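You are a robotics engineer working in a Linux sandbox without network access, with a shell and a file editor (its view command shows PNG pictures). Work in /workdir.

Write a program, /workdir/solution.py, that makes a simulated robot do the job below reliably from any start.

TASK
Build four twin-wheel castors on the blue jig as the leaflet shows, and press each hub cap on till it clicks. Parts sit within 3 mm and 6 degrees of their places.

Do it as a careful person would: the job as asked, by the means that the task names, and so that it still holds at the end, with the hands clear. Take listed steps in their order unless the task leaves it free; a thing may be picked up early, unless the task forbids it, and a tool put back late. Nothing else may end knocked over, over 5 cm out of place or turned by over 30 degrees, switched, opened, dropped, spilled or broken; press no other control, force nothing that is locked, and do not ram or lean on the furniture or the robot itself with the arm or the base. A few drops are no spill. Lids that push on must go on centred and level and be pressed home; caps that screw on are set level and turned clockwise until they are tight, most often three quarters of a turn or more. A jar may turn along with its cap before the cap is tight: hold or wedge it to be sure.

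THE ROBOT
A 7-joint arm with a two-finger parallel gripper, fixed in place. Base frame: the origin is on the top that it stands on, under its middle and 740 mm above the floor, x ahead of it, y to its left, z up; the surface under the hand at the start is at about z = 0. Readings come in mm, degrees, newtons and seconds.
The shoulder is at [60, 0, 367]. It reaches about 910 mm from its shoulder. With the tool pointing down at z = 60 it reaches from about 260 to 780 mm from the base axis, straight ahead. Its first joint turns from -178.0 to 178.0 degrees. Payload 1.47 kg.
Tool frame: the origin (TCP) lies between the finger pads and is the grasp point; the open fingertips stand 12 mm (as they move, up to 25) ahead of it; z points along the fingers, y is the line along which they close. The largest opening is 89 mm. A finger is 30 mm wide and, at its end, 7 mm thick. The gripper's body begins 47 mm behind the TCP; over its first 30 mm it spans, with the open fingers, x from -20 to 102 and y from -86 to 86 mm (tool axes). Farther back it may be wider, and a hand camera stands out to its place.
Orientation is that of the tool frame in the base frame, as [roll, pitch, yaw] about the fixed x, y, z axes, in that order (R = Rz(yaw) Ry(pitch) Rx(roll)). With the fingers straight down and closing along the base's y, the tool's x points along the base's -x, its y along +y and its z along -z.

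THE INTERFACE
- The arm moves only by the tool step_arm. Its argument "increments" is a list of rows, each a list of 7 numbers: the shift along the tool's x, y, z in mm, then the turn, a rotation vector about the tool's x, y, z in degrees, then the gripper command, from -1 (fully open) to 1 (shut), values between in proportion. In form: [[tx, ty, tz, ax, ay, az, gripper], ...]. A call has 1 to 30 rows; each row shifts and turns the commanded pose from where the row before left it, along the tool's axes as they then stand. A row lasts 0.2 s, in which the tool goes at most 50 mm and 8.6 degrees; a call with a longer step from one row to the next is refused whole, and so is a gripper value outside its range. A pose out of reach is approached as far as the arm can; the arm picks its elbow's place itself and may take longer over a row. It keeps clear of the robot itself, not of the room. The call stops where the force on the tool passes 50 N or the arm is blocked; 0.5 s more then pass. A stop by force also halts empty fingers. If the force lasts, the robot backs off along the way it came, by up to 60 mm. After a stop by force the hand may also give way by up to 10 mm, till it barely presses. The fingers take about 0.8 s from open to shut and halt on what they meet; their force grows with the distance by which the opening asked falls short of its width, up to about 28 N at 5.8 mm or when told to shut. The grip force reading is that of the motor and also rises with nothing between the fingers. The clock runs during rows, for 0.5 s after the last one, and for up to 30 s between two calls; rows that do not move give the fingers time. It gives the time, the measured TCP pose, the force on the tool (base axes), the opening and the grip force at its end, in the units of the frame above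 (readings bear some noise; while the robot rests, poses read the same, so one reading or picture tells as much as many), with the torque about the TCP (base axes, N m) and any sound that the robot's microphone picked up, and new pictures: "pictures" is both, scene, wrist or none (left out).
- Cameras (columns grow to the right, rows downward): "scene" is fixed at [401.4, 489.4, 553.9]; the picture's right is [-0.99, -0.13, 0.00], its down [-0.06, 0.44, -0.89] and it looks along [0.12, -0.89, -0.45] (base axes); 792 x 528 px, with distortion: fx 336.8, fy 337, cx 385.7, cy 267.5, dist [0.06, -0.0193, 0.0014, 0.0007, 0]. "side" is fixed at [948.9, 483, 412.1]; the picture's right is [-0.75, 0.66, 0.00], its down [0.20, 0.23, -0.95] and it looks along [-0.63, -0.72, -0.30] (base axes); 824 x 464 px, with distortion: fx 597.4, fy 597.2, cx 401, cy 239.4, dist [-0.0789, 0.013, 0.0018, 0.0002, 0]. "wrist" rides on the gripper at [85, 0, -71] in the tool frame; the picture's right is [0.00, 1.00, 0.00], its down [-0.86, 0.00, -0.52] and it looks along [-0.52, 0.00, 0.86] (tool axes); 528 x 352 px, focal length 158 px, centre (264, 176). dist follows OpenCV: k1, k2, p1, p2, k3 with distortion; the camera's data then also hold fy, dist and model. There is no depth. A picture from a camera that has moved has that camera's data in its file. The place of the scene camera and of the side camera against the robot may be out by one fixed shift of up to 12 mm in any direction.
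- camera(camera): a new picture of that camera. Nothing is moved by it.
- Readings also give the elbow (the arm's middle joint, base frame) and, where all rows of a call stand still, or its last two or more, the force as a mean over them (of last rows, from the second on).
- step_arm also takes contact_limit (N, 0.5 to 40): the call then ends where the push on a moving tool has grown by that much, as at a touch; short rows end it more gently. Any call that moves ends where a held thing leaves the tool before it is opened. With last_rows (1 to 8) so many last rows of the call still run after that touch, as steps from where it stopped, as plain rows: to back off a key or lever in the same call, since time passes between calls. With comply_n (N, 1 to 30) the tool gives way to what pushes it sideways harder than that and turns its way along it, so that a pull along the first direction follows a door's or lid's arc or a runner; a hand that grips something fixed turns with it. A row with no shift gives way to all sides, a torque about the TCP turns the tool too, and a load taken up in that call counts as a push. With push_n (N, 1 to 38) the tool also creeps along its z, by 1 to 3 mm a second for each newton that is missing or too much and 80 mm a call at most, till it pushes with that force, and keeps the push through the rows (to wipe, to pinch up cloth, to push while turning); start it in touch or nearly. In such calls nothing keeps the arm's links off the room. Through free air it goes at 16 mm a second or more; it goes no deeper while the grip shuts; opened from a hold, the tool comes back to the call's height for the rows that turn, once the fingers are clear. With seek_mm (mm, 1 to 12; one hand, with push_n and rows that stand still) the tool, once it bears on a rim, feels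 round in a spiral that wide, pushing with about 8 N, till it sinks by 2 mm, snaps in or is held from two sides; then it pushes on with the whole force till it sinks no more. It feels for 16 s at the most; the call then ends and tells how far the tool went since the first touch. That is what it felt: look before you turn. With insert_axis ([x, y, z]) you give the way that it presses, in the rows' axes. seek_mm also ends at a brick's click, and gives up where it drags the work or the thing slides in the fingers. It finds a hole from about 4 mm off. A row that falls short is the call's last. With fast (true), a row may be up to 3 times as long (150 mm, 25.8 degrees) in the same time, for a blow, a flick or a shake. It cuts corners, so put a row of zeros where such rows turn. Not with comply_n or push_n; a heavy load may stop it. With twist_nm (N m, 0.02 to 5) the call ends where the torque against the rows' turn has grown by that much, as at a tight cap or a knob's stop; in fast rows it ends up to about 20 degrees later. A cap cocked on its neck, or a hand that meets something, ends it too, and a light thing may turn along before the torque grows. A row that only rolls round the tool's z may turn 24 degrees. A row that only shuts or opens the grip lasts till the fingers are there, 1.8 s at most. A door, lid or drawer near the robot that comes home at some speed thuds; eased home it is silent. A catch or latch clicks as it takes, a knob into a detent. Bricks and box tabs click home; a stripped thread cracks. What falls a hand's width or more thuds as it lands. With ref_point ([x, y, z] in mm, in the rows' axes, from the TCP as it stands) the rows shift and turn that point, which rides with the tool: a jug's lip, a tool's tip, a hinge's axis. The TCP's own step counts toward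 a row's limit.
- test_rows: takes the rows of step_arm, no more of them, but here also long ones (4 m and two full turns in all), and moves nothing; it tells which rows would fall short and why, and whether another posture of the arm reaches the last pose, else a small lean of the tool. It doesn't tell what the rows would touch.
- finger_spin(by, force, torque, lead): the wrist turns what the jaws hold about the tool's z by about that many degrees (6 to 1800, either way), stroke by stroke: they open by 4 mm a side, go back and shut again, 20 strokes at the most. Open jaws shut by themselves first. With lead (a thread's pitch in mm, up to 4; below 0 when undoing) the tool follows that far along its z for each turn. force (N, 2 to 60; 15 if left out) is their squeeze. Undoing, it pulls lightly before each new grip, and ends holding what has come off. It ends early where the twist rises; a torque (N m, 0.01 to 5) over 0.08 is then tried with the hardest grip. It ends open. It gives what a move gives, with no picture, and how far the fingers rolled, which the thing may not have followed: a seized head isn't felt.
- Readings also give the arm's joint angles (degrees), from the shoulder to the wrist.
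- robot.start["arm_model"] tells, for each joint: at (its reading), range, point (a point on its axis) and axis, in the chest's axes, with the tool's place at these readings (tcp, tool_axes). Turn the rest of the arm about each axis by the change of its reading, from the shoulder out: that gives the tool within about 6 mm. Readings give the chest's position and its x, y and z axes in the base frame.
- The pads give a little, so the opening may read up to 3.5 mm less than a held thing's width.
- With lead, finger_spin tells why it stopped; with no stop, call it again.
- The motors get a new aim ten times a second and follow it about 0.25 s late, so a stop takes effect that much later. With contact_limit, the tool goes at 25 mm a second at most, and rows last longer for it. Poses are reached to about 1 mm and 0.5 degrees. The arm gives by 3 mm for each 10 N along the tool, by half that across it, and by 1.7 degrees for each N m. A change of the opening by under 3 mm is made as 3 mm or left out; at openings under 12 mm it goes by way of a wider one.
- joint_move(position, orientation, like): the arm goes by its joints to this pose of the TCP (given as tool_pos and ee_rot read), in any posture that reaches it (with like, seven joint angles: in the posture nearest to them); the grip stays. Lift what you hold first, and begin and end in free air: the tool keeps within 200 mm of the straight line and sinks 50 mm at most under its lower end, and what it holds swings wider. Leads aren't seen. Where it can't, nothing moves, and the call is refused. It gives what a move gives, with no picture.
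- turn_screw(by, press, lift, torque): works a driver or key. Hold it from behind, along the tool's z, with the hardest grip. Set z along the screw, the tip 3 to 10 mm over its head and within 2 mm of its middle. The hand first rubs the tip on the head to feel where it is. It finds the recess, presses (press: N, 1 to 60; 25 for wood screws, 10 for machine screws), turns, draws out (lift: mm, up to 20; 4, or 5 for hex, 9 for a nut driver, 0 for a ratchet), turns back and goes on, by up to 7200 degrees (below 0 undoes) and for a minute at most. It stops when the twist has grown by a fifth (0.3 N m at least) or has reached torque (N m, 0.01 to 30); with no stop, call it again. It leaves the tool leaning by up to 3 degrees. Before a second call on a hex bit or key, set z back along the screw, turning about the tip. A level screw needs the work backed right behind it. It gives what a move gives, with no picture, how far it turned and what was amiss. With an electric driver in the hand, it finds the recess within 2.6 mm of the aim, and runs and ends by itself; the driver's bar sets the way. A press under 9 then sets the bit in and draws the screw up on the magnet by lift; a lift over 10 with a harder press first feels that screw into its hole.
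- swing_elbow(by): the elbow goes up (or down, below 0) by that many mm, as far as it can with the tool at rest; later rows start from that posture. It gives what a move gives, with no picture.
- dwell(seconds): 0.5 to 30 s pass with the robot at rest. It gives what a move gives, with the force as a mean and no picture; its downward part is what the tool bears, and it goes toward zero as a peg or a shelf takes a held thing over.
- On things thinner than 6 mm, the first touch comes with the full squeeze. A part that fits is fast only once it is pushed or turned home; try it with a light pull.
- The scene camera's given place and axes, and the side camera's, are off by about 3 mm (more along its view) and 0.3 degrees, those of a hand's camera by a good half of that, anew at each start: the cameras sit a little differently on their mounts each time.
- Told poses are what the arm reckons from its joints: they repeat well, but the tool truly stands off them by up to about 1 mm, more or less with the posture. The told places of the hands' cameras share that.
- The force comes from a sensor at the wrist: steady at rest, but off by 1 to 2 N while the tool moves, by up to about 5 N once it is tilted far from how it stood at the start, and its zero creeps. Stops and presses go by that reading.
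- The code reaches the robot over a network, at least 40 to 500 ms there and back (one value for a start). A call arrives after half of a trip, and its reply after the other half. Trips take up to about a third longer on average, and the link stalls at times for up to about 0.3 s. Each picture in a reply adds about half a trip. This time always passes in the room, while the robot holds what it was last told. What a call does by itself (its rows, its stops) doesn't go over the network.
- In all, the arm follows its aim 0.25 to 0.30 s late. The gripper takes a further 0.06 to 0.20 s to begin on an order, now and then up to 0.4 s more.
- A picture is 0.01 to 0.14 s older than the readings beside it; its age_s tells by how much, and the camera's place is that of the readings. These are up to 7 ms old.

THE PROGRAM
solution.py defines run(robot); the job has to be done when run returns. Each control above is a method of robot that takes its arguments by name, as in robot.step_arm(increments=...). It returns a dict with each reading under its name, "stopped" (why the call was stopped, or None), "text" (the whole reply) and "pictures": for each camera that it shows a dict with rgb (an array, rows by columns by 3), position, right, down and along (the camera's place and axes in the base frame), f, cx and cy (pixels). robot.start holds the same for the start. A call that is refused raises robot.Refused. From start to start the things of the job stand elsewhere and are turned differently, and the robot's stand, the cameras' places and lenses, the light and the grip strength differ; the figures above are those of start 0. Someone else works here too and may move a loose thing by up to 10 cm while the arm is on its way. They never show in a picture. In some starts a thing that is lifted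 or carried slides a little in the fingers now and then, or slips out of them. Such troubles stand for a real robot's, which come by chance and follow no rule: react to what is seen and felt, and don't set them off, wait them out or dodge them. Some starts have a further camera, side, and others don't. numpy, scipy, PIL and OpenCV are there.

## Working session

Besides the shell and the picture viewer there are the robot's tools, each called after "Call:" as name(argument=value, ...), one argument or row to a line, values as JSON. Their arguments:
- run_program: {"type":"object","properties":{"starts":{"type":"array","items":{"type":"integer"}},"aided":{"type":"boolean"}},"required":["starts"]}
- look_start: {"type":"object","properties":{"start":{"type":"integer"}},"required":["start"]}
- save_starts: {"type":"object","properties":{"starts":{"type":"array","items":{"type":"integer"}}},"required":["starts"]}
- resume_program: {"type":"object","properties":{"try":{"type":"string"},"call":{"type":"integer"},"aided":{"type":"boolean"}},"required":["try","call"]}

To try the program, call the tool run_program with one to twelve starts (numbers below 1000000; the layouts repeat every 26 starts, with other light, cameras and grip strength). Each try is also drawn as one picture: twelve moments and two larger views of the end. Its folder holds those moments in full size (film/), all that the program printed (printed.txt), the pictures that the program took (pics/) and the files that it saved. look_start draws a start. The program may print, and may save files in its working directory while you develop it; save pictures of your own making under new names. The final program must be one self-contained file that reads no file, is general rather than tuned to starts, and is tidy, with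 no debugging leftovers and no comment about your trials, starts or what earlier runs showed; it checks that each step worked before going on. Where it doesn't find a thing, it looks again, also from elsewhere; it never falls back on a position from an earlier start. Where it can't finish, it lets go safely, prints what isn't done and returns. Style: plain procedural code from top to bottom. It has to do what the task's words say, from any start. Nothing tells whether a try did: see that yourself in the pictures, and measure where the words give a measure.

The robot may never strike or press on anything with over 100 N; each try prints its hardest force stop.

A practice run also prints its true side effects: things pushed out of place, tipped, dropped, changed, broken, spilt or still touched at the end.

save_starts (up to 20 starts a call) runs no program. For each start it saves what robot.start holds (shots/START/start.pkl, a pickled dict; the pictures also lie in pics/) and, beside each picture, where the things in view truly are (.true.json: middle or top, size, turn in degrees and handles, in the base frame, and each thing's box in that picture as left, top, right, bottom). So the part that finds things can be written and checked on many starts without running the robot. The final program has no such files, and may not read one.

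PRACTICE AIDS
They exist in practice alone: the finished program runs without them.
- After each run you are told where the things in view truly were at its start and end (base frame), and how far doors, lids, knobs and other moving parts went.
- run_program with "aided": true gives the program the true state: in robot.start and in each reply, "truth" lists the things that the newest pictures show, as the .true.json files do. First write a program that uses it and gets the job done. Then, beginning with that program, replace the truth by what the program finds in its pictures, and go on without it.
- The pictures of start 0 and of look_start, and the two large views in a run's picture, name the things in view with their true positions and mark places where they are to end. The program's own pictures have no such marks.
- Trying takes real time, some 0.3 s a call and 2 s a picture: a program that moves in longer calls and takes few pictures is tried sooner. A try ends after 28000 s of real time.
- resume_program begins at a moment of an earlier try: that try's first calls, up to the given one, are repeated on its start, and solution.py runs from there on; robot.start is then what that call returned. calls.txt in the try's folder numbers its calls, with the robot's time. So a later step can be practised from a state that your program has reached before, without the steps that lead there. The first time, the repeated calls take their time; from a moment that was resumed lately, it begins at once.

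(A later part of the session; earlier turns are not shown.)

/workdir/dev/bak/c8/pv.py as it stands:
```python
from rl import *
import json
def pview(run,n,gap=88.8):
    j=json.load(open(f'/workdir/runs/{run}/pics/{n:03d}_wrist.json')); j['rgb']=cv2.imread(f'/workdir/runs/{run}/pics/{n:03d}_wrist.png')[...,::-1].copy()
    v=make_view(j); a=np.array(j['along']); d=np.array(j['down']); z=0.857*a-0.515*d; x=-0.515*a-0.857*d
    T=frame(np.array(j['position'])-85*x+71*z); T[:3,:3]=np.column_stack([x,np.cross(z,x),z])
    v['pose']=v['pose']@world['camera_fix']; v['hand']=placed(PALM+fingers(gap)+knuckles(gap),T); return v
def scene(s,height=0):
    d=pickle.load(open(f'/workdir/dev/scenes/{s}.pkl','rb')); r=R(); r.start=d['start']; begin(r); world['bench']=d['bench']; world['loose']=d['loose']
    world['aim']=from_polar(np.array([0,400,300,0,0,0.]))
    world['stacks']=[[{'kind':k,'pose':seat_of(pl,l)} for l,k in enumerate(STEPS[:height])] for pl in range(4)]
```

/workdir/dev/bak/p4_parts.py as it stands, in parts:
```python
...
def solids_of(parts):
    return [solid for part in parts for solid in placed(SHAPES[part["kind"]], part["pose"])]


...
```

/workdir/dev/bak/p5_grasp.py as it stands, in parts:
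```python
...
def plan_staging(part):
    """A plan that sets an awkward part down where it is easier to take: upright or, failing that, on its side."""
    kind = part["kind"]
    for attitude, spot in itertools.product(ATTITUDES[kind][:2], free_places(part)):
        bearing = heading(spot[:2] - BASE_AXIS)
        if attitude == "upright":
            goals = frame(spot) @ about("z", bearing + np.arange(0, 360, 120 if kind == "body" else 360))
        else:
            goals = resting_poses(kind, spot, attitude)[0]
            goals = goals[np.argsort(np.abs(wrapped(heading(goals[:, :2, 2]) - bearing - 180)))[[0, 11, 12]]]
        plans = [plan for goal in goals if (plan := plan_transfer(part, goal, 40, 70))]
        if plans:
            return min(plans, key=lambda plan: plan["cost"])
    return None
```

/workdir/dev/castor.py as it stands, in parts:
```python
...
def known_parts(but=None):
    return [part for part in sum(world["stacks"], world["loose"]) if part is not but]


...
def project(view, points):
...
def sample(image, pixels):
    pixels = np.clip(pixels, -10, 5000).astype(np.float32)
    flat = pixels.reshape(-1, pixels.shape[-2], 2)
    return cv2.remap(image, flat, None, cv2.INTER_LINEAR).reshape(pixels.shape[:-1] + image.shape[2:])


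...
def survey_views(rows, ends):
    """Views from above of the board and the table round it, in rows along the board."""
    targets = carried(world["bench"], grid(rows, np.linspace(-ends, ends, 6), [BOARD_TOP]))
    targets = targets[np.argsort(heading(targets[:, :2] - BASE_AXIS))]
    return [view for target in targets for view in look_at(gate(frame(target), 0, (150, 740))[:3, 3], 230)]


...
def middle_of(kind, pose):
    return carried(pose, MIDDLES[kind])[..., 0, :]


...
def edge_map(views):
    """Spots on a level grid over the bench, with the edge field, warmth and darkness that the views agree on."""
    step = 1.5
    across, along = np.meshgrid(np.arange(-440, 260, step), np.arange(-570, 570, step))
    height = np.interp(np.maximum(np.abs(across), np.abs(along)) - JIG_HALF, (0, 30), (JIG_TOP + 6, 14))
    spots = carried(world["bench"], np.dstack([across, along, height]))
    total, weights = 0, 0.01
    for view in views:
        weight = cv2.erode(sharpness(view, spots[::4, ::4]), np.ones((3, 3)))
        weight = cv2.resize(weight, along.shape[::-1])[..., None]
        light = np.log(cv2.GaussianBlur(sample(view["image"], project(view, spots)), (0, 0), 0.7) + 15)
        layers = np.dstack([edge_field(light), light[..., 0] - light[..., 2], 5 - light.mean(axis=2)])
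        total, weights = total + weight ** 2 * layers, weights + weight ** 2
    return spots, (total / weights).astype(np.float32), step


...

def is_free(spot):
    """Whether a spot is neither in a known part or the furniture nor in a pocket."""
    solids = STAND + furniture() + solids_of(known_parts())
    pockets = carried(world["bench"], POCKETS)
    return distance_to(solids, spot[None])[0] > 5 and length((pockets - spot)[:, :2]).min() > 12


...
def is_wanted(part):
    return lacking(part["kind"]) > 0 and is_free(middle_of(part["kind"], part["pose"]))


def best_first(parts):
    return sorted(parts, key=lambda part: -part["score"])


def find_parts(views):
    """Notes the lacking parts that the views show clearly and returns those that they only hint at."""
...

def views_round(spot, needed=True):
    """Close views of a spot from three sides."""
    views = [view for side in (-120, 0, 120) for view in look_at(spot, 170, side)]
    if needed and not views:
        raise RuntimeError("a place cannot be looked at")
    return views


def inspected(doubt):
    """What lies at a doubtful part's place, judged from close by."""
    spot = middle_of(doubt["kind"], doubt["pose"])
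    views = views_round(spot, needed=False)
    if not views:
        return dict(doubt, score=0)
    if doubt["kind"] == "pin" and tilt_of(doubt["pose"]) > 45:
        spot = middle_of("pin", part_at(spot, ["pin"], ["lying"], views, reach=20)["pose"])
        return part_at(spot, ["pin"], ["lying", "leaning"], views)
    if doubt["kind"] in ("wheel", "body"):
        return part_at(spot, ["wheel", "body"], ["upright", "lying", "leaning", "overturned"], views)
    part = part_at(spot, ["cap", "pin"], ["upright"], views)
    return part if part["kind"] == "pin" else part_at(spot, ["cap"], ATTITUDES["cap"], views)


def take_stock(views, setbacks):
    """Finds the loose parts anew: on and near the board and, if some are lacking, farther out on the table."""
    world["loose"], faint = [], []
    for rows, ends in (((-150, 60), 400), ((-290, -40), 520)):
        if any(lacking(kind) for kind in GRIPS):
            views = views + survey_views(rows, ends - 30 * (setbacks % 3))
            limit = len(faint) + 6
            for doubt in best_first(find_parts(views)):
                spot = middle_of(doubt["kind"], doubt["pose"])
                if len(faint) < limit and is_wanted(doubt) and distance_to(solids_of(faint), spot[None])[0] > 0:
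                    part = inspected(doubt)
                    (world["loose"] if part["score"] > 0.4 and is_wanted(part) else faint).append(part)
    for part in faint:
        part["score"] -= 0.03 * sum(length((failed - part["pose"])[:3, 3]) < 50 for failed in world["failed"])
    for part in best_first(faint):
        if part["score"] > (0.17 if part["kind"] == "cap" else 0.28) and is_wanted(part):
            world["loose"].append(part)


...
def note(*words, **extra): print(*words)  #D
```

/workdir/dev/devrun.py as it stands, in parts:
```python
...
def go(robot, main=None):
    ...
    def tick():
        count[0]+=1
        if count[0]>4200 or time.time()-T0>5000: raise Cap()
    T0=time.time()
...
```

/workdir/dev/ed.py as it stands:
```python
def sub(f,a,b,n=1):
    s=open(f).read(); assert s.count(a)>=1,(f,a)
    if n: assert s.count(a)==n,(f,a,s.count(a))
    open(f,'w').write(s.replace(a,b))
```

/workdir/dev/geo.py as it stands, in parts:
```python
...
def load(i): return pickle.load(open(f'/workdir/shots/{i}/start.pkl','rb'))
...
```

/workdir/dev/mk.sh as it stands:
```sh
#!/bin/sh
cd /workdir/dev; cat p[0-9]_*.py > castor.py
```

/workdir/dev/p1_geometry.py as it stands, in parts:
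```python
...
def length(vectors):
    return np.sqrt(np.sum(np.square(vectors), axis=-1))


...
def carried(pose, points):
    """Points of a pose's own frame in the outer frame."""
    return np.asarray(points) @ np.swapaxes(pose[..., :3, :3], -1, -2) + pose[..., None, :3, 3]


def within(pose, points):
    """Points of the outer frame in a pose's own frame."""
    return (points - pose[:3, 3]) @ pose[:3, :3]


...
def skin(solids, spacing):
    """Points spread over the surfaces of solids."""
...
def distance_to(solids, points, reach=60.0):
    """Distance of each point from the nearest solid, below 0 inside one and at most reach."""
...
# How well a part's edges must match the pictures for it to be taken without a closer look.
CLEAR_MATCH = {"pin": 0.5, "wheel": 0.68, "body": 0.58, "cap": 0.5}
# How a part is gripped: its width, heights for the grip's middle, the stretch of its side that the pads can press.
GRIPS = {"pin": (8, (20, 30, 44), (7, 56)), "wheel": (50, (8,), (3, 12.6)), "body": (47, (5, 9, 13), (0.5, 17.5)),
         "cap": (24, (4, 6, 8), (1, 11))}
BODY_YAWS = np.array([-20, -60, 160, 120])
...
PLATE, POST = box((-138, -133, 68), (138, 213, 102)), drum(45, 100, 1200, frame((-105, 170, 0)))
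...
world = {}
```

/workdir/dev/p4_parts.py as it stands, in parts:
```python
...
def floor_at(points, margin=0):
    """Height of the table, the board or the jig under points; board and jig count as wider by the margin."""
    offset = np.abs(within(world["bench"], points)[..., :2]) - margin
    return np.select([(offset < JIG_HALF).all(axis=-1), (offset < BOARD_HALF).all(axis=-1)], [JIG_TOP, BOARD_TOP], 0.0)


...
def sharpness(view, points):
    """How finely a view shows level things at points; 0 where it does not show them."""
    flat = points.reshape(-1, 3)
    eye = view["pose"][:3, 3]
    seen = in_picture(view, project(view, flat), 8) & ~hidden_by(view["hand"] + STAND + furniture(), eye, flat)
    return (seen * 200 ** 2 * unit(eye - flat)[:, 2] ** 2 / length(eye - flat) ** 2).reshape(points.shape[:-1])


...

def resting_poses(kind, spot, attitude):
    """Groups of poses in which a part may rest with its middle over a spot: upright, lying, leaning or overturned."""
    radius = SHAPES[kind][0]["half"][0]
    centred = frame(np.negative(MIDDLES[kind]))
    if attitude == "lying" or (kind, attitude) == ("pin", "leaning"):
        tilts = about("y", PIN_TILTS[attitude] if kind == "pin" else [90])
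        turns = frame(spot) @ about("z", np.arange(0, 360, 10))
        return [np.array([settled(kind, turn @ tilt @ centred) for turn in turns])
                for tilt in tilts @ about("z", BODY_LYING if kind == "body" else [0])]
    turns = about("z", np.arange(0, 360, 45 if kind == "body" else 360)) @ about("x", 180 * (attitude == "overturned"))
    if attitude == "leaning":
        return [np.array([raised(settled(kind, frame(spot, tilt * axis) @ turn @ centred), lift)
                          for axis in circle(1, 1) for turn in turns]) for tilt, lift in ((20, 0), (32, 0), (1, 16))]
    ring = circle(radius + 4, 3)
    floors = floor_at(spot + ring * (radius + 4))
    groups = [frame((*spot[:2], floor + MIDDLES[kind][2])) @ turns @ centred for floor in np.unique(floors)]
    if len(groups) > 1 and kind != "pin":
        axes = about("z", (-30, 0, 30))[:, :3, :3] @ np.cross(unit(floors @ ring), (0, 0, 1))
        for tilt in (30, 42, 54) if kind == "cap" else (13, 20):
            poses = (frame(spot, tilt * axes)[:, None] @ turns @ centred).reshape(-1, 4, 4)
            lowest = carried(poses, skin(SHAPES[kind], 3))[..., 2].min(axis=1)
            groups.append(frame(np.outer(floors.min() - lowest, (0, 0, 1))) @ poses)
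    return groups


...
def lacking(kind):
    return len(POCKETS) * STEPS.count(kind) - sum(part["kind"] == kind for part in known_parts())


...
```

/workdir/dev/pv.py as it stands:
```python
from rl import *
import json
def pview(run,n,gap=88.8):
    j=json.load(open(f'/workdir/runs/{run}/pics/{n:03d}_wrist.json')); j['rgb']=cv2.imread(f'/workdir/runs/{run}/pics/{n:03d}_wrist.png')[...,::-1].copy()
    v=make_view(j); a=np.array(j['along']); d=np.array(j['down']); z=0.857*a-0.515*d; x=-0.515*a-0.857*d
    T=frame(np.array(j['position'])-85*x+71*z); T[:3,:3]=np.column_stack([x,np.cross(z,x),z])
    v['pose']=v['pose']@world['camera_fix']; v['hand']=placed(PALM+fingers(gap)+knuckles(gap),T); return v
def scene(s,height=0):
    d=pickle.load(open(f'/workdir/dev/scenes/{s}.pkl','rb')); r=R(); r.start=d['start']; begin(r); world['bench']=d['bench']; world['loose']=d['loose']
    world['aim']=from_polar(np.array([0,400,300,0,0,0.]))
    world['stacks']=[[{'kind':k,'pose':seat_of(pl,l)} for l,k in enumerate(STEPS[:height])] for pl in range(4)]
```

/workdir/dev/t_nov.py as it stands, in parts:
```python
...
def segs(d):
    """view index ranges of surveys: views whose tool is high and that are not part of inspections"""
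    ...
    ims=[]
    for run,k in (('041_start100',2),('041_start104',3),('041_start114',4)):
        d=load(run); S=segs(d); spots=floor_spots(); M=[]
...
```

View /tmp/a.png

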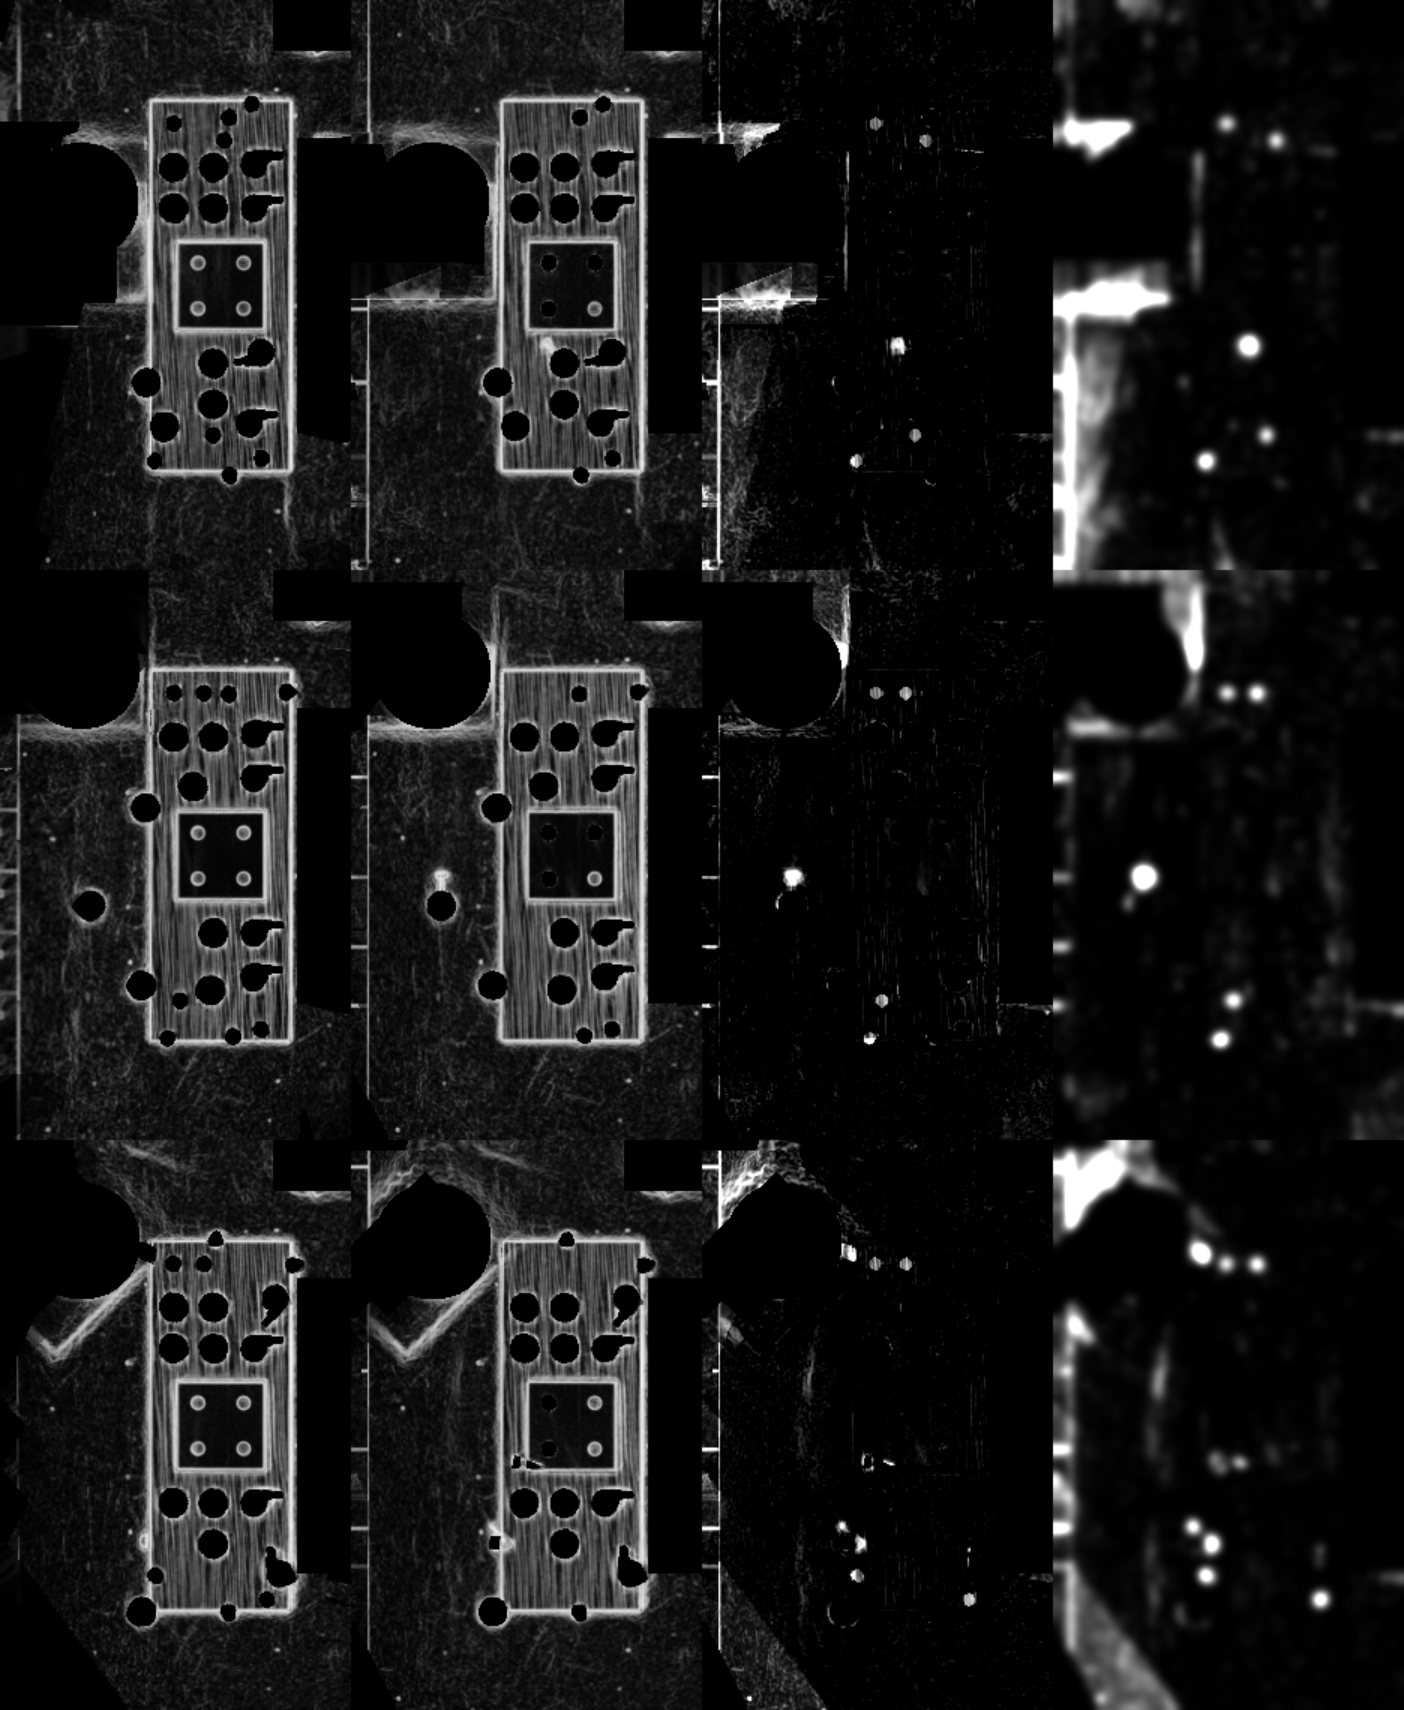

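```bash
cd /workdir/dev && mkdir -p bak/c9 && cp p*.py bak/c9/ && cat ed.py && python3 - <<'EOF'
from ed import sub
sub('p4_parts.py','''def resting_poses(kind, spot, attitude):''','''def edge_strength(views, solids, spots):
    """How much edge the views show at a grid of spots, past some solids; 1 where there is no telling."""
    total, weights = 0, 0
    for view in views:
        free = np.ones(view["image"].shape[:2], np.float32)
        for solid in solids:
            points = skin([dict(solid, half=solid["half"] + 4)], 8)
            if within(view["pose"], points)[:, 2].min() > 10:
                cv2.fillConvexPoly(free, cv2.convexHull(project(view, points).round().astype(np.int32)), 0)
        pixels = project(view, spots)
        weight = (cv2.erode(sharpness(view, spots), np.ones((9, 9))) * sample(free, pixels)) ** 2
        total, weights = total + weight * sample(cv2.blur(length(view["field"]), (3, 3)), pixels), weights + weight
    return total / (weights + 0.003), weights > 0.003


def changed_spots(views):
    """Where the bench shows edges that are neither a known part's nor were there at first, the likeliest first."""
    across, along = np.meshgrid(np.arange(-380, 260, 3), np.arange(-570, 570, 3))
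    spots = carried(world["bench"], np.dstack([across, along, 0 * along]))
    spots[..., 2] = floor_at(spots) + 3
    first, seen = edge_strength(*world["first_stock"], spots)
    first = cv2.inpaint(np.uint8(255 * first), np.uint8(~seen), 5, cv2.INPAINT_TELEA) / 255
    now = edge_strength(views, solids_of(known_parts()), spots)[0]
    change = cv2.GaussianBlur(np.maximum(now - cv2.dilate(first, np.ones((3, 3))), 0), (0, 0), 3)
    change -= cv2.GaussianBlur(change, (0, 0), 8)
    peaks = (change == cv2.dilate(change, np.ones((21, 21)))) & (change > 0.03)
    peaks &= distance_to([PLATE], spots + (0, 0, 80)) > 15
    world["dbg"] = first, now, change, peaks  #D
    return spots[peaks][np.argsort(-change[peaks])]


def resting_poses(kind, spot, attitude):''')
EOF
./mk.sh
cat > t_nov2.py <<'EOF'
from t_nov import *
ims=[]
jobs=[a.split(':') for a in sys.argv[1:]] or (('041_start100',2),('041_start104',3),('041_start114',4))
for run,k in jobs:
    d=load(run); S=segs(d); k=int(k)
    idx,loose,end,st=S[0]; world['first_stock']=([view(d,i) for i in idx],solids_of(loose))
    idx,loose,end,st=S[k]; world['loose']=[p for p in loose if p['score']>0.4]; world['stacks']=[st]
    t=time.time(); sp=changed_spots([view(d,i) for i in idx]); first,now,ch,pk=world['dbg']
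    print(run,k,len(idx),[lacking(k) for k in GRIPS],round(time.time()-t),[(within(world['bench'],s).round().tolist()[:2],round(v,3)) for s,v in zip(sp[:6],np.sort(ch[pk])[::-1])])
    ims.append(np.hstack([first,now,6*ch]))
cv2.imwrite('/tmp/a.png',cv2.resize((np.vstack(ims)*255).clip(0,255).astype(np.uint8),None,fx=1.2,fy=1.2))
EOF
OMP_NUM_THREADS=1 python3 t_nov2.py
```

```text
def sub(f,a,b,n=1):
    s=open(f).read(); assert s.count(a)>=1,(f,a)
    if n: assert s.count(a)==n,(f,a,s.count(a))
    open(f,'w').write(s.replace(a,b))
041_start100 2 23 [1, 0, 0, 0] 21 [([-50.0, 117.0], np.float64(0.259)), ([-95.0, 567.0], np.float64(0.068)), ([256.0, 315.0], np.float64(0.045)), ([-368.0, 489.0], np.float64(0.042)), ([-140.0, 351.0], np.float64(0.041)), ([-380.0, 267.0], np.float64(0.041))]
041_start104 3 23 [1, 0, 0, 0] 21 [([-260.0, 42.0], np.float64(0.39)), ([253.0, 315.0], np.float64(0.051)), ([-107.0, 372.0], np.float64(0.039)), ([118.0, 198.0], np.float64(0.037)), ([151.0, 345.0], np.float64(0.034)), ([-2.0, 63.0], np.float64(0.031))]
041_start114 4 23 [1, 0, 0, 0] 20 [([-122.0, 237.0], np.float64(0.213)), ([-161.0, 201.0], np.float64(0.154)), ([-68.0, 75.0], np.float64(0.089)), ([-230.0, -93.0], np.float64(0.064)), ([-116.0, 69.0], np.float64(0.06)), ([-347.0, 546.0], np.float64(0.043))]
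```

View /tmp/a.png

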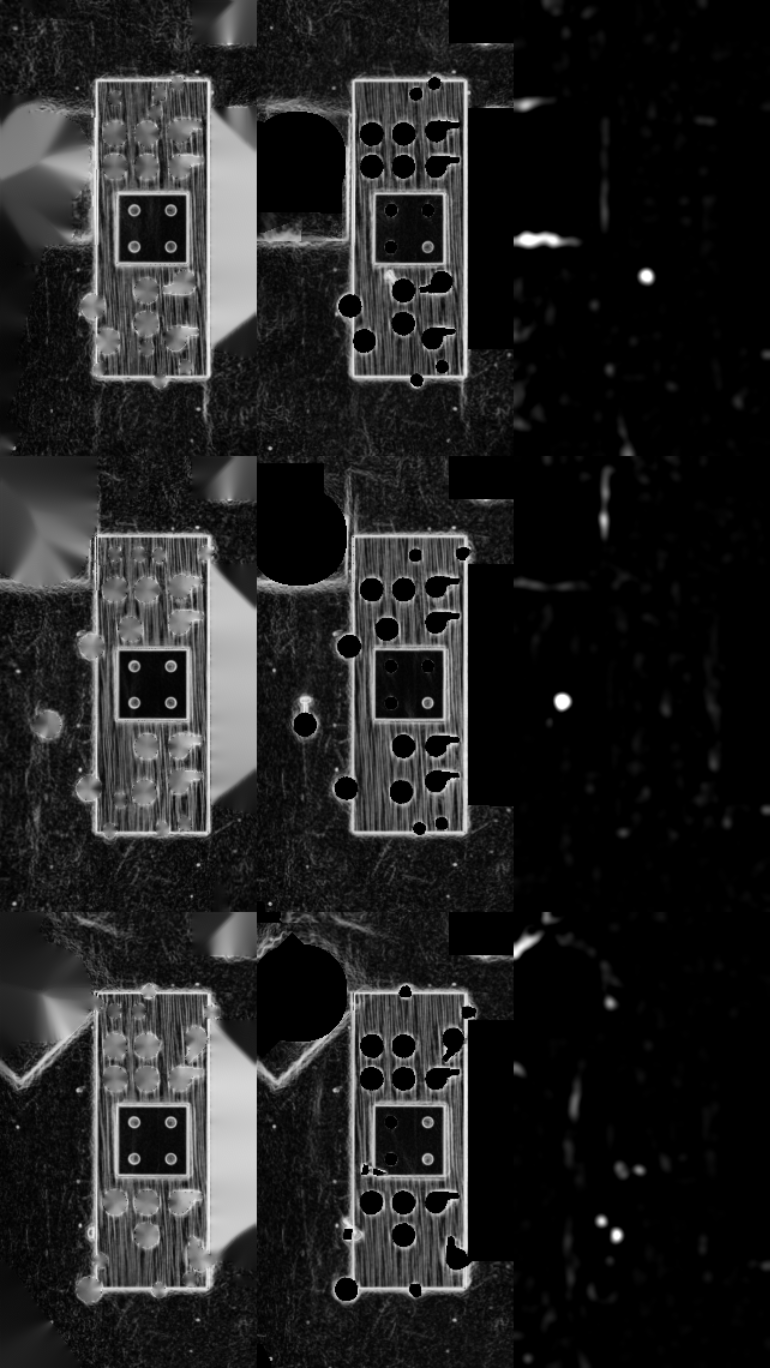

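```bash
cd /workdir/runs && for d in */; do if [ -f $d/dev.pkl ] && [ -f $d/log.txt ]; then n=$(grep -c STOCK $d/log.txt); if [ $n -gt 1 ]; then echo "$d $n $(grep STOCK $d/log.txt | sed 's/.*lacking \(\[[^]]*\]\).*/\1/' | tr -d ' ' | tr '\n' ' ')"; fi; fi; done; df -h /workdir | tail -1
```

```text
028_start29/ 2 [0,0,0,0] [0,0,0,0] 
034_start53/ 12 [0,0,0,0] [0,0,0,0] [0,0,0,0] [0,0,0,0] [0,0,0,0] [0,0,0,0] [0,1,0,0] [0,0,0,0] [0,0,1,0] [0,0,0,0] [0,0,0,0] [0,0,0,0] 
034_start56/ 12 [0,0,0,0] [0,0,0,0] [0,0,0,0] [0,0,0,0] [0,0,0,0] [0,0,0,0] [0,0,0,0] [0,0,0,0] [0,0,1,0] [0,0,1,0] [0,0,1,0] [0,0,1,0] 
039_start100/ 3 [0,0,0,0] [0,0,0,0] [0,0,0,0] 
041_start100/ 8 [0,0,0,0] [1,0,0,0] [1,0,0,0] [1,0,0,0] [1,0,0,0] [1,0,0,0] [1,0,0,0] [1,0,0,0] 
041_start104/ 8 [0,0,0,0] [1,0,0,0] [0,0,0,0] [1,0,0,0] [1,0,0,0] [0,0,0,0] [1,0,0,0] [0,0,0,0] 
041_start105/ 3 [0,0,0,0] [0,0,0,0] [0,0,0,0] 
041_start114/ 10 [0,0,0,0] [1,0,0,0] [1,0,0,0] [1,0,0,0] [1,0,0,0] [1,0,0,0] [0,0,0,0] [1,0,0,0] [1,0,0,0] r=ts(*a);stocks.append((len(raw),[dict(p)forpinC.world['loose']]));note('STOCKlacking',[C.lacking(k)forkinC.GRIPS],'fix',C.world['camera_fix'][:3,3].round(1));returnr 
/dev/vda        252G  6.6G   75G   9% /
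```

```bash
cd /workdir/dev && OMP_NUM_THREADS=1 python3 t_nov2.py 034_start53:6 034_start53:8 034_start56:9 041_start114:2 041_start114:8; grep -n -A3 -B12 'STOCK lacking \[0, [01], [01], 0\]' ../runs/034_start53/log.txt | grep -v track | cut -c1-170 | sed -n '60,140p'
```

```text
034_start53 6 24 [0, 1, 0, 0] 22 [([-104.0, 243.0], np.float64(0.2)), ([-23.0, -24.0], np.float64(0.079)), ([-23.0, -66.0], np.float64(0.076)), ([-140.0, 357.0], np.float64(0.05)), ([-380.0, -528.0], np.float64(0.04)), ([-344.0, 549.0], np.float64(0.035))]
034_start53 8 23 [0, 0, 1, 0] 22 [([46.0, 150.0], np.float64(0.124)), ([46.0, -12.0], np.float64(0.089)), ([64.0, -72.0], np.float64(0.071)), ([-17.0, -33.0], np.float64(0.069)), ([-14.0, 45.0], np.float64(0.063)), ([142.0, 234.0], np.float64(0.063))]
034_start56 9 23 [0, 0, 1, 0] 23 [([52.0, 246.0], np.float64(0.172)), ([10.0, 261.0], np.float64(0.151)), ([-68.0, -18.0], np.float64(0.139)), ([-224.0, 312.0], np.float64(0.118)), ([40.0, -12.0], np.float64(0.117)), ([-188.0, 291.0], np.float64(0.115))]
041_start114 2 24 [1, 0, 0, 0] 23 [([-122.0, 237.0], np.float64(0.215)), ([-161.0, 201.0], np.float64(0.151)), ([-71.0, 72.0], np.float64(0.137)), ([-230.0, 144.0], np.float64(0.132)), ([-227.0, -96.0], np.float64(0.059)), ([-128.0, 63.0], np.float64(0.05))]
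041_start114 8 24 [1, 0, 0, 0] 22 [([-122.0, 237.0], np.float64(0.21)), ([-161.0, 201.0], np.float64(0.146)), ([-227.0, -96.0], np.float64(0.06)), ([-347.0, 546.0], np.float64(0.049)), ([-380.0, -138.0], np.float64(0.047)), ([250.0, 312.0], np.float64(0.043))]
71-1845.4 v183 STAGE pin [454. 132.  38.] 99 cost 71.2 [150. -25. -42.] [430. 403.   3.] 15 [ -2.  -2. -35.]
73-1871.3 v184 grip pin 8.1 27.7 [ 0.2 -0.3  0.1]
--
102-2115.9 v198 seated [-1.62 -0.65 -0.39] [ 0.1 -0.1  0.1]
103-2120.0 v199 check 0 -> 1 [  0.  29. -25. -26. -53.] [-0.6 -0.4] -0.0 | true-est [-0.8, 0.1, 0.0]
104-2120.0 v199 STAGE pin [310. 345.  12.] 99 cost 72.9 [-50. -30. -25.] [331. 247.   3.] 15 [ 3. -2. 45.]
106-2143.3 v200 grip pin 8.1 27.9 [-0.5  0.3  0.4]
107-2145.5 v200 TROUBLE RuntimeError('the arm stopped early (stopped in row 6: the held thing left the tool; the commanded pose is now the measured one)') 
108-2180.8 v203 check 1 -> 1 [   0.   86.  -78.  -99. -181.] [0.1 0.4] -0.0 | true-est [0.6, 1.0, 0.0]
109-2207.0 v206 check 1 -> 1 [   0.   96.  -63.  -90. -178.] [0.7 0.4] -0.0 | true-est [0.5, 0.6, 0.0]
110-2234.8 v209 check 1 -> 1 [   0.   88.  -85. -113. -191.] [-0.5 -0.2] 0.0 | true-est [0.5, 0.5, 0.0]
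111-2261.6 v212 check 0 -> 0 [   0.  -14. -154. -163. -218.] [ 0.1 -0.1] 0.0 | true-est [-90.9, -10.4, 0.0]
112-2397.1 v227 insp pin 0.48 -> pin 0.49 tilt 99.0 [-338.   49.    8.]
113-2430.3 v230 insp cap 0.45 -> cap 0.51 tilt 34.0 [140. 376.  10.]
114:2430.3 v230 STOCK lacking [0, 0, 0, 0] fix [0.4 1.8 1.5]
115-2430.3 v230 STAGE pin [283. 340.  12.] 99 cost 75.7 [127. -31. -23.] [416. 417.   3.] 15 [ -5.  -4. -45.]
117-2452.5 v231 met [-0.1  0.4 -3.2]
--
141-2629.6 v242 DROPPED wheel [-80. 231.  55.] on wheel [-95. 237.   9.]
142-2633.3 v242 TROUBLE RuntimeError('test drop wheel') 
143-2664.6 v245 check 2 -> 2 [  0.  -7. 167.  43. -57.] [-0.4  0.7] -0.0 | true-est [0.5, 0.5, 0.9]
144-2691.9 v248 check 1 -> 1 [   0.   84.  -76.  -95. -182.] [0.8 0.2] -0.0 | true-est [0.2, 0.6, 0.0]
145-2720.1 v251 check 1 -> 1 [   0.   90.  -82. -108. -191.] [-0.4 -0.2] 0.0 | true-est [0.5, 0.4, 0.0]
146-2747.2 v254 check 1 -> 1 [   0.   87.  -84. -115. -213.] [0.4 0.2] 0.0 | true-est [0.3, 0.8, 0.0]
147-2888.5 v269 insp cap 0.49 -> cap 0.52 tilt 34.0 [140. 376.  10.]
148-2918.9 v272 insp wheel 0.46 -> wheel 0.58 tilt 28.0 [-81. 230.  29.]
149-2952.6 v275 insp wheel 0.44 -> wheel 0.24 tilt 91.0 [-92. -57.  49.]
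150-2995.6 v278 insp wheel 0.35 -> wheel 0.26 tilt 89.0 [ 143. -161.   34.]
151-3133.1 v293 insp wheel 0.31 -> wheel 0.14 tilt 0.0 [-56. -69.  17.]
152-3175.8 v296 insp wheel 0.31 -> wheel 0.24 tilt 89.0 [ 121. -164.   35.]
153:3175.8 v296 STOCK lacking [0, 1, 0, 0] fix [0.4 1.8 1.5]
154-3175.8 v296 PLAN 1 wheel [564. 288.  22.] cost 31.1 [ 61.  24. -14.] [-3.  0.  0.] 90
156-3208.7 v297 grip wheel 48.7 27.4 [-0.1 -0.1  0.5]
157-3218.2 v298 held wheel [0.56 0.77] [ 0.7 -0.3  0. ] [ 2.9 -0.5  1.4] [-0.  -0.5 -0. ] [  0.  -26.5  -0.2] SLID | true-est [0.3, -0.1, 1.1]
158-3232.3 v298 thread wheel [-0.6  0.4  4.7] [-0.2  0.1  0. ] True 
159-3236.2 v299 check 1 -> 2 [ 0. 12. 73. 57. 46.] [-0.1  0.2] 0.0 | true-est [-0.5, -0.1, 0.9]
160-3236.2 v299 PLAN 2 wheel [281. -93.   9.] cost 19.1 [-7.  0. -0.] [0. 0. 0.] -30
162-3254.3 v300 grip wheel 0.0 20.5 [-0.7 -0.2  0. ]
163-3254.3 v300 TROUBLE RuntimeError('the fingers did not close on the wheel') 
164-3290.1 v303 check 2 -> 2 [  0.  -6. 167.  35. -67.] [-0.3  0.6] -0.0 | true-est [0.4, 0.5, 0.9]
165-3319.1 v306 check 2 -> 2 [  0. -11. 159.  22. -66.] [-0.5  0.3] -0.0 | true-est [0.6, 0.7, 0.9]
166-3347.6 v309 check 1 -> 1 [   0.   86.  -84. -112. -186.] [-0.5 -0. ] 0.0 | true-est [0.7, 0.4, 0.0]
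167-3374.5 v312 check 1 -> 1 [   0.   95.  -80. -110. -208.] [0.5 0.3] -0.0 | true-est [0.3, 0.7, 0.0]
168-3510.7 v327 insp cap 0.47 -> cap 0.54 tilt 34.0 [140. 376.  11.]
169:3510.7 v327 STOCK lacking [0, 0, 0, 0] fix [0.4 1.8 1.5]
170-3510.7 v327 PLAN 2 wheel [354. -28.   9.] cost 19.1 [ 6.  0. -0.] [0. 0. 0.] 0
172-3536.2 v328 grip wheel 49.3 27.5 [ 0.7  0.  -0.1]
--
179-3585.9 v331 DROPPED wheel [ 83. 148.  61.] on body [ 66. 154.   9.]
180-3589.5 v331 TROUBLE RuntimeError('test drop wheel') 
181-3618.3 v334 check 2 -> 2 [  0.  -5. 174.  40. -62.] [-0.3  0.5] 0.0 | true-est [0.3, 0.6, 0.9]
182-3647.5 v337 check 2 -> 2 [  0. -10. 164.  38. -57.] [-0.6  0.3] -0.0 | true-est [0.6, 0.8, 0.9]
183-3679.4 v340 check 2 -> 2 [  0.  -0. 175.  35. -73.] [-1.  -0.2] 0.0 | true-est [0.8, 1.0, 0.9]
184-3707.2 v343 check 1 -> 1 [   0.   88.  -81. -104. -199.] [0.6 0.1] -0.0 | true-est [0.1, 0.7, 0.0]
185-3841.0 v358 insp wheel 0.49 -> body 0.25 tilt 180.0 [ 66. -53.  18.]
186-3882.1 v361 insp cap 0.47 -> cap 0.52 tilt 35.0 [140. 376.  10.]
187-3910.3 v364 insp wheel 0.43 -> wheel 0.21 tilt 89.0 [-94. -33.  51.]
188-3949.4 v367 insp wheel 0.4 -> wheel 0.6 tilt 27.0 [ 81. 147.  30.]
189-3983.4 v370 insp body 0.25 -> body 0.2 tilt 12.0 [ 112. -351.   13.]
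190-4100.1 v384 insp body 0.28 -> body 0.08 tilt 31.0 [-430. -222.   31.]
191:4100.1 v384 STOCK lacking [0, 0, 1, 0] fix [0.4 1.8 1.5]
192-4100.1 v384 PLAN 3 wheel [617. 113.  23.] cost 31.6 [-54.   6.   4.] [  7.   2. -20.] -44
194-4132.2 v385 grip wheel 48.7 27.7 [ 0.4 -0.4  2.4]
--
202-4191.6 v389 thread wheel [-0.3  1.9 38.2] [-0.7 -0.5  1. ] True 
203-4196.4 v390 held wheel [0.39 0.39] [ 0.2 -0.1  0. ] [ 0.2 -0.1  0. ] [0.  0.4 0. ] [ 0.   0.7 -0. ]  | true-est [-0.9, 0.1, 5.9]
204-4206.5 v390 thread wheel [-2.1 -0.5 33.1] [-0.5 -0.4  0.6] True 
205-4211.5 v391 held wheel [0.41 0.41] [0.1 0.  0. ] [0.1 0.  0. ] [-0.   0.1 -0. ] [-0.   0.2  0. ]  | true-est [-1.6, 0.4, 6.2]
206-4221.3 v391 thread wheel [-0.5 -1.3 34.4] [-0.4  0.   0. ] True 
207-4223.8 v391 TROUBLE RuntimeError('the wheel did not go onto the pin') 
208-4242.1 v391 down [-1.5  0.5 -2.8]
209-4272.8 v394 check 2 -> 2 [  0.  -8. 170.  40. -62.] [-0.4  0.6] -0.0 | true-est [0.5, 0.5, 0.9]
210-4302.3 v397 check 2 -> 2 [  0.  -4. 174.  36. -71.] [-0.6  0.3] 0.0 | true-est [0.6, 0.8, 0.9]
211-4332.9 v400 check 2 -> 2 [  0.   2. 178.  44. -71.] [-0.9 -0.1] -0.0 | true-est [0.8, 0.8, 0.9]
212-4360.3 v403 check 1 -> 1 [   0.   87.  -84. -111. -201.] [ 0.8 -0. ] -0.0 | true-est [-0.1, 0.6, 0.0]
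213-4499.4 v418 insp cap 0.46 -> cap 0.53 tilt 34.0 [140. 376.  11.]
214:4499.4 v418 STOCK lacking [0, 0, 0, 0] fix [0.4 1.8 1.5]
215-4499.4 v418 PLAN 3 wheel [479. 274.   9.] cost 19.1 [-3. -0.  0.] [7. 0. 0.] 30
217-4520.4 v419 grip wheel 50.4 27.9 [ 0.  -0.5  0.3]
--
227-4587.6 v424 PLAN 1 body [613. 125.   9.] cost 20.4 [-79.  -0.  -0.] [97.  0.  0.] -20
```

```bash
cd /workdir && ls runs/041_start100 | head -20; cat dev/resume.py; cat dev/t_pin.py; grep -v -E 'track|held|grip|feel|tap|pocket|seated|check' runs/041_start100/log.txt | cut -c1-160 | head -40
```

```text
calls.txt
crops.png
dev.pkl
film
film.png
log.txt
pics
printed.txt
replies.txt
solution.py
import sys, pickle, numpy as np
sys.path.insert(0,'/workdir/dev')
import devrun, castor as C
RUNS={3644:('034_start56',(3,3,3,2),1),603:('034_start53',(1,0,0,0),2)}
class Done(Exception): pass
def main(robot):
    run,heights,more=RUNS[min(RUNS,key=lambda t:abs(t-robot.start['time']))]
    d=pickle.load(open(f'/workdir/runs/{run}/dev.pkl','rb')); del d['raw']
    for k in ('arm_model','chest position'): robot.start.setdefault(k,d['start'][k])
    begin=C.begin
    def b(r):
        begin(r); C.world.update(bench=d['bench'],camera_fix=d['fix'],stacks=[s[:h] for s,h in zip(d['stacks'],heights)]); C.world['opening']=r.start['finger_gap']; C.free_hand()
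    C.begin=b
    add=C.add_part
    def a(place):
        add(place)
        if len(sum(C.world['stacks'],[]))>=sum(heights)+more: raise Done()
    C.add_part=a
    try: C.run(robot)
    except Done: print('recovered')
def run(robot): devrun.go(robot,main)
from pv import *
import glob,sys
from multiprocessing import Pool
cv2.setNumThreads(1)
def variants(spot,views):
    views,blockers=best_views(views,spot),blockers_round(spot); o=[]
    poses=resting_poses('pin',spot,'lying')[0]
    for reach,free in ((8,0),(20,0),(20,1)):
        p=best_match('pin',poses,views,blockers,level_shifts(reach,2))[1]
        p=refine('pin',p,views,blockers,(4,4,0.3,0.3,0.3,10))
        if free: p=refine('pin',p,views,blockers,(4,4,1,2,2,10))
        o.append(f"{match('pin',p,views,blockers):.2f} {middle_of('pin',p).round(1)} t{tilt_of(p):.0f}")
    return ' | '.join(o)
def one(f):
    run=f.split('/')[-2]; d=load(run); o=[]
    for e in d['log']:
        if e[1]=='insp' and e[2]['kind']=='pin' and tilt_of(e[2]['pose'])>45 and e[0][1]>e[0][0]:
            (a,b),_,dd,p=e; views=[view(d,i) for i in range(a,b)]
            o.append(variants(middle_of('pin',dd['pose']),views)+f' {run} {a}')
    return o
if __name__=='__main__':
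    import t_148
    print(variants(np.array([341.1,-373.7,33.1]),[pview(t_148.RUN,n) for n in (449,455,460)]))
    with Pool(2) as P:
        for o in sorted(sum(P.map(one,sorted(glob.glob('/workdir/runs/*/dev.pkl'))),[])): print(o)
 130.7 v17 insp cap 0.5 -> cap 0.64 tilt 29.0 [ 18. 380.  10.]
 130.7 v17 STOCK lacking [0, 0, 0, 0] fix [ 0.8  0.8 -0.2]
 237.1 v20 LAID
 356.4 v35 insp wheel 0.61 -> wheel 0.63 tilt 0.0 [-15. 155.  17.]
 386.1 v38 insp pin 0.56 -> pin 0.56 tilt 99.0 [-21. -37.  33.]
 409.5 v41 insp cap 0.49 -> cap 0.62 tilt 30.0 [ 18. 380.  10.]
 430.5 v44 insp pin 0.31 -> pin 0.37 tilt 108.0 [-144.  143.   12.]
 523.9 v58 insp pin 0.28 -> pin 0.4 tilt 108.0 [-144.  142.   12.]
 547.6 v61 insp pin 0.25 -> pin 0.16 tilt 81.0 [ 117. -370.   26.]
 573.1 v64 insp pin 0.23 -> cap 0.1 tilt 89.0 [-412. -435.   12.]
 573.1 v64 STOCK lacking [1, 0, 0, 0] fix [ 0.8  0.8 -0.2]
 573.1 v64 STRAYS [('pin', np.float64(0.56))]
 573.1 v64 STAGE pin [233. 148.  38.] 99 cost 73.3 [-63.  35.  18.] [ 60. 551.   3.] 15 [  0.   0. -45.]
REFUSED joint it found no way there; nothing moved
REFUSED joint it found no way there; nothing moved
 622.8 v65 down [-0.1  0.4  0.8]
 650.5 v68 insp pin 0 -> pin 0.59 tilt 0.0 [-220.  380.   30.]
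 650.5 v68 PLAN 0 pin [ 287. -121.    9.] cost 20.5 [-2.  0. 10.] [-5.  1. 10.] -30
 704.8 v72 PLAN 1 pin [ 60. 550.   0.] cost 13.5 [0. 0. 0.] [-6. -0.  0.] 90
 756.8 v76 STAGE pin [165. 313.  22.] 108 cost 75.8 [104. -37.  -9.] [ 60. 551.   3.] 15 [  0.   0. -55.]
 771.4 v77 met [ 0.3  0.4 -0.3]
REFUSED joint it found no way there; nothing moved
 789.8 v77 down [-0.3  0.3  0.4]
 816.9 v80 insp pin 0 -> pin 0.6 tilt 0.0 [-220.  379.   30.]
 816.9 v80 PLAN 2 pin [ 60. 549.   0.] cost 13.4 [-0. -0.  0.] [ 5. -0. -0.] 90
 863.3 v84 TROUBLE RuntimeError('no pin was found') 
1061.8 v111 insp wheel 0.63 -> wheel 0.64 tilt 0.0 [-15. 155.  17.]
1090.0 v114 insp cap 0.49 -> cap 0.62 tilt 30.0 [ 18. 380.  10.]
1186.9 v128 insp pin 0.26 -> pin 0.22 tilt 108.0 [-137.  342.   20.]
1216.4 v131 insp pin 0.22 -> pin 0.18 tilt 81.0 [ 117. -370.   26.]
1241.8 v134 insp pin 0.22 -> pin 0.2 tilt 99.0 [38. 96. 29.]
1241.8 v134 STOCK lacking [1, 0, 0, 0] fix [ 0.8  0.8 -0.2]
1241.8 v134 TROUBLE RuntimeError('no pin was found') 
1452.6 v161 insp wheel 0.62 -> wheel 0.64 tilt 0.0 [-15. 155.  17.]
1481.5 v164 insp cap 0.51 -> cap 0.65 tilt 29.0 [ 18. 380.  10.]
1578.9 v178 insp pin 0.36 -> pin 0.13 tilt 108.0 [-445.  415.   12.]
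1578.9 v178 insp pin 0.26 -> pin 0 tilt 99.0 [-323. -278.    8.]
1602.9 v181 insp pin 0.21 -> pin 0.22 tilt 108.0 [-128.  337.   21.]
1602.9 v181 STOCK lacking [1, 0, 0, 0] fix [ 0.8  0.8 -0.2]
1602.9 v181 TROUBLE RuntimeError('no pin was found') 
```

```bash
cd /workdir/dev && cat ../runs/041_start100/solution.py && python3 - <<'EOF'
from ed import sub
import re
s=open('p4_parts.py').read()
a=s.index('def edge_strength'); b=s.index('def resting_poses')
s=s[:a]+s[b:]
new='''def edge_strength(views, solids, spots):
    """How much edge the views show at a grid of spots, looking past some solids, and which spots they show."""
    total, weights = 0, 0
    for view in views:
        free = np.ones(view["image"].shape[:2], np.float32)
        for solid in solids:
            points = skin([dict(solid, half=solid["half"] + 4)], 8)
            if within(view["pose"], points)[:, 2].min() > 10:
                cv2.fillConvexPoly(free, cv2.convexHull(project(view, points).round().astype(np.int32)), 0)
        pixels = project(view, spots)
        weight = (cv2.erode(sharpness(view, spots), np.ones((9, 9))) * sample(free, pixels)) ** 2
        total, weights = total + weight * sample(cv2.blur(length(view["field"]), (3, 3)), pixels), weights + weight
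    return total / (weights + 0.003), weights > 0.003


def find_changes(views):
    """Doubtful parts of the lacking kinds wherever there are edges that no known part explains and that are new."""
    kinds = [kind for kind in GRIPS if lacking(kind)]
    if not kinds or "first_stock" not in world:
        return []
    across, along = np.meshgrid(np.arange(-380, 260, 3), np.arange(-570, 570, 3))
    spots = carried(world["bench"], np.dstack([across, along, 0 * along]))
    spots[..., 2] = floor_at(spots) + 3
    first, seen = edge_strength(*world["first_stock"], spots)
    first = cv2.inpaint(np.uint8(255 * first), np.uint8(~seen), 5, cv2.INPAINT_TELEA) / 255
    now = edge_strength(views, solids_of(known_parts()), spots)[0]
    change = cv2.GaussianBlur(np.maximum(now - cv2.dilate(first, np.ones((3, 3))), 0), (0, 0), 3)
    change -= cv2.GaussianBlur(change, (0, 0), 8)
    change *= distance_to([PLATE], spots + (0, 0, 80)) > 15
    peaks = (change == cv2.dilate(change, np.ones((21, 21)))) & (change > 0.06)
    note('changes', within(world['bench'], spots[peaks])[:, :2].round().tolist(), change[peaks].round(2))  #D
    return [{"kind": kind, "pose": resting_poses(kind, spot, "lying")[0][0], "score": score}
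            for spot, score in zip(spots[peaks], change[peaks]) for kind in kinds]


def views_round('''
s=s.replace('def views_round(',new)
open('p4_parts.py','w').write(s)
f='p4_parts.py'
sub(f,'np.arange(-440, 260, step)','np.arange(-410, 260, step)')
sub(f,'["lying"], views, reach=20)','["lying"], views, reach=30)')
sub(f,'''def is_free(spot):
''','''def is_free(spot, margin=5):
''')
sub(f,'spot[None])[0] > 5 and length','spot[None])[0] > margin and length')
sub(f,'''    return lacking(part["kind"]) > 0 and is_free(middle_of(part["kind"], part["pose"]))''',
'''    kind = part["kind"]
    return lacking(kind) > 0 and is_free(middle_of(kind, part["pose"]), 2 if kind == "pin" else 5)''')
s=open(f).read()
a=s.index('def take_stock')
s=s[:a]+'''def examine(doubts, most, faint):
    """Inspects doubtful parts until so many have proved faint. Those are listed; the clear ones are noted."""
    limit = len(faint) + most
    for doubt in best_first(doubts):
        spot = middle_of(doubt["kind"], doubt["pose"])
        alike = [part for part in faint if part["kind"] == doubt["kind"]]
        if len(faint) < limit and is_wanted(doubt) and distance_to(solids_of(alike), spot[None])[0] > 0:
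            part = inspected(doubt)
            (world["loose"] if part["score"] > 0.4 and is_wanted(part) else faint).append(part)


def take_stock(views, setbacks):
    """Finds the loose parts anew: on and near the board and, if some are lacking, farther out on the table."""
    world["loose"], faint = [], []
    for rows, ends in (((-150, 60), 400), ((-290, -40), 520)):
        if any(lacking(kind) for kind in GRIPS):
            views = views + survey_views(rows, ends - 30 * (setbacks % 3))
            examine(find_parts(views), 6, faint)
            examine(find_changes(views), 3, faint)
    for part in faint:
        part["score"] -= 0.03 * sum(length((failed - part["pose"])[:3, 3]) < 50 for failed in world["failed"])
    for part in best_first(faint):
        if part["score"] > FAINT_MATCH[part["kind"]] and is_wanted(part):
            world["loose"].append(part)
    world.setdefault("first_stock", (views, solids_of(world["loose"])))
'''
open(f,'w').write(s)
sub('p1_geometry.py','''CLEAR_MATCH = {"pin": 0.5, "wheel": 0.68, "body": 0.58, "cap": 0.5}
''','''CLEAR_MATCH = {"pin": 0.5, "wheel": 0.68, "body": 0.58, "cap": 0.5}
# How well they must match after a closer look, where no better one of its kind is found.
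FAINT_MATCH = {"pin": 0.32, "wheel": 0.28, "body": 0.28, "cap": 0.17}
''')
EOF
./mk.sh; python3 -m pyflakes castor.py
```

```text
import sys, pickle, numpy as np
sys.path.insert(0,'/workdir/dev')
import devrun, castor as C
from castor import *
class Done(Exception): pass
def goals_for(case):
    B=world['bench']; out=[]
    def g(mid,yaw,tilt,lift): return raised(settled('pin',B@frame((*mid,0))@about('z',yaw)@about('y',tilt)@frame((0,0,-30))),lift)
    if case==0: out=[g((-142,y),0,90,4) for y in range(-340,341,40)]+[g((x,s*372),-90*s,90,4) for x in range(-100,101,40) for s in (-1,1)]
    if case==1: out=[g((x,s*100),-90*s,78,3) for x in (-15,0,15,75) for s in (-1,1)]+[g((-100,y),0,78,3) for y in (0,-75,75)]
    if case==2: out=[g((-138,y),180,104,5) for y in range(-340,341,40)]+[g((x,s*368),90*s,104,5) for x in range(-100,101,40) for s in (-1,1)]
    if case==3:
        for w in world['loose']:
            if w['kind']=='wheel' and is_flat(w['pose']):
                c=within(B,w['pose'][:3,3])
                for a in range(0,360,45):
                    p=g(c[:2]-36*about('z',a)[:2,0],a,78,0); out.append(raised(p,w['pose'][2,3]+17-middle_of('pin',p)[2]+5))
    S=solids_of([p for p in world['loose']])
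    return [p for p in out if distance_to(S,carried(p,skin(SHAPES['pin'],4))).min()>(15 if case<3 else 0.5) and 280<length(p[:2,3]-BASE_AXIS)<650]
def main(robot):
    begin(robot); look_over(0)
    for case in range(4):
      try:
        plan=next(filter(None,(plan_transfer(p,goals_for(case),40,66) for p in world['loose'] if p['kind']=='pin' and is_flat(p['pose']) and goals_for(case))),None)
        if not plan: print(case,'no plan'); continue
        if not pick(plan): print('outdated'); continue
        travel(raised(tool_for(plan['goal']),40)); move(tool_for(plan['goal']),3,contact_limit=4); let_go(45)
        world['loose'].append({'kind':'pin','pose':plan['goal'],'score':1}); print(case,'laid',middle_of('pin',plan['goal']).round())
      except RuntimeError as e:
        print('ERR',e); free_hand()
    C.note('LAID'); free_hand()
    keep=dict(world); b=C.begin
    C.begin=lambda r:None
    add=C.add_part
    def a(place):
        add(place)
        if len(sum(C.world['stacks'],[]))>=4: raise Done()
    C.add_part=a
    try: C.run(robot)
    except Done: print('recovered')
def run(robot): devrun.go(robot,main)
python3.13: No module named pyflakes
```

```bash
cd /workdir/dev && sed -i 's/time.time()-T0>5000/time.time()-T0>1500/' devrun.py && cp ../runs/041_start100/solution.py ../solution.py
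```

```text
(no output)
```

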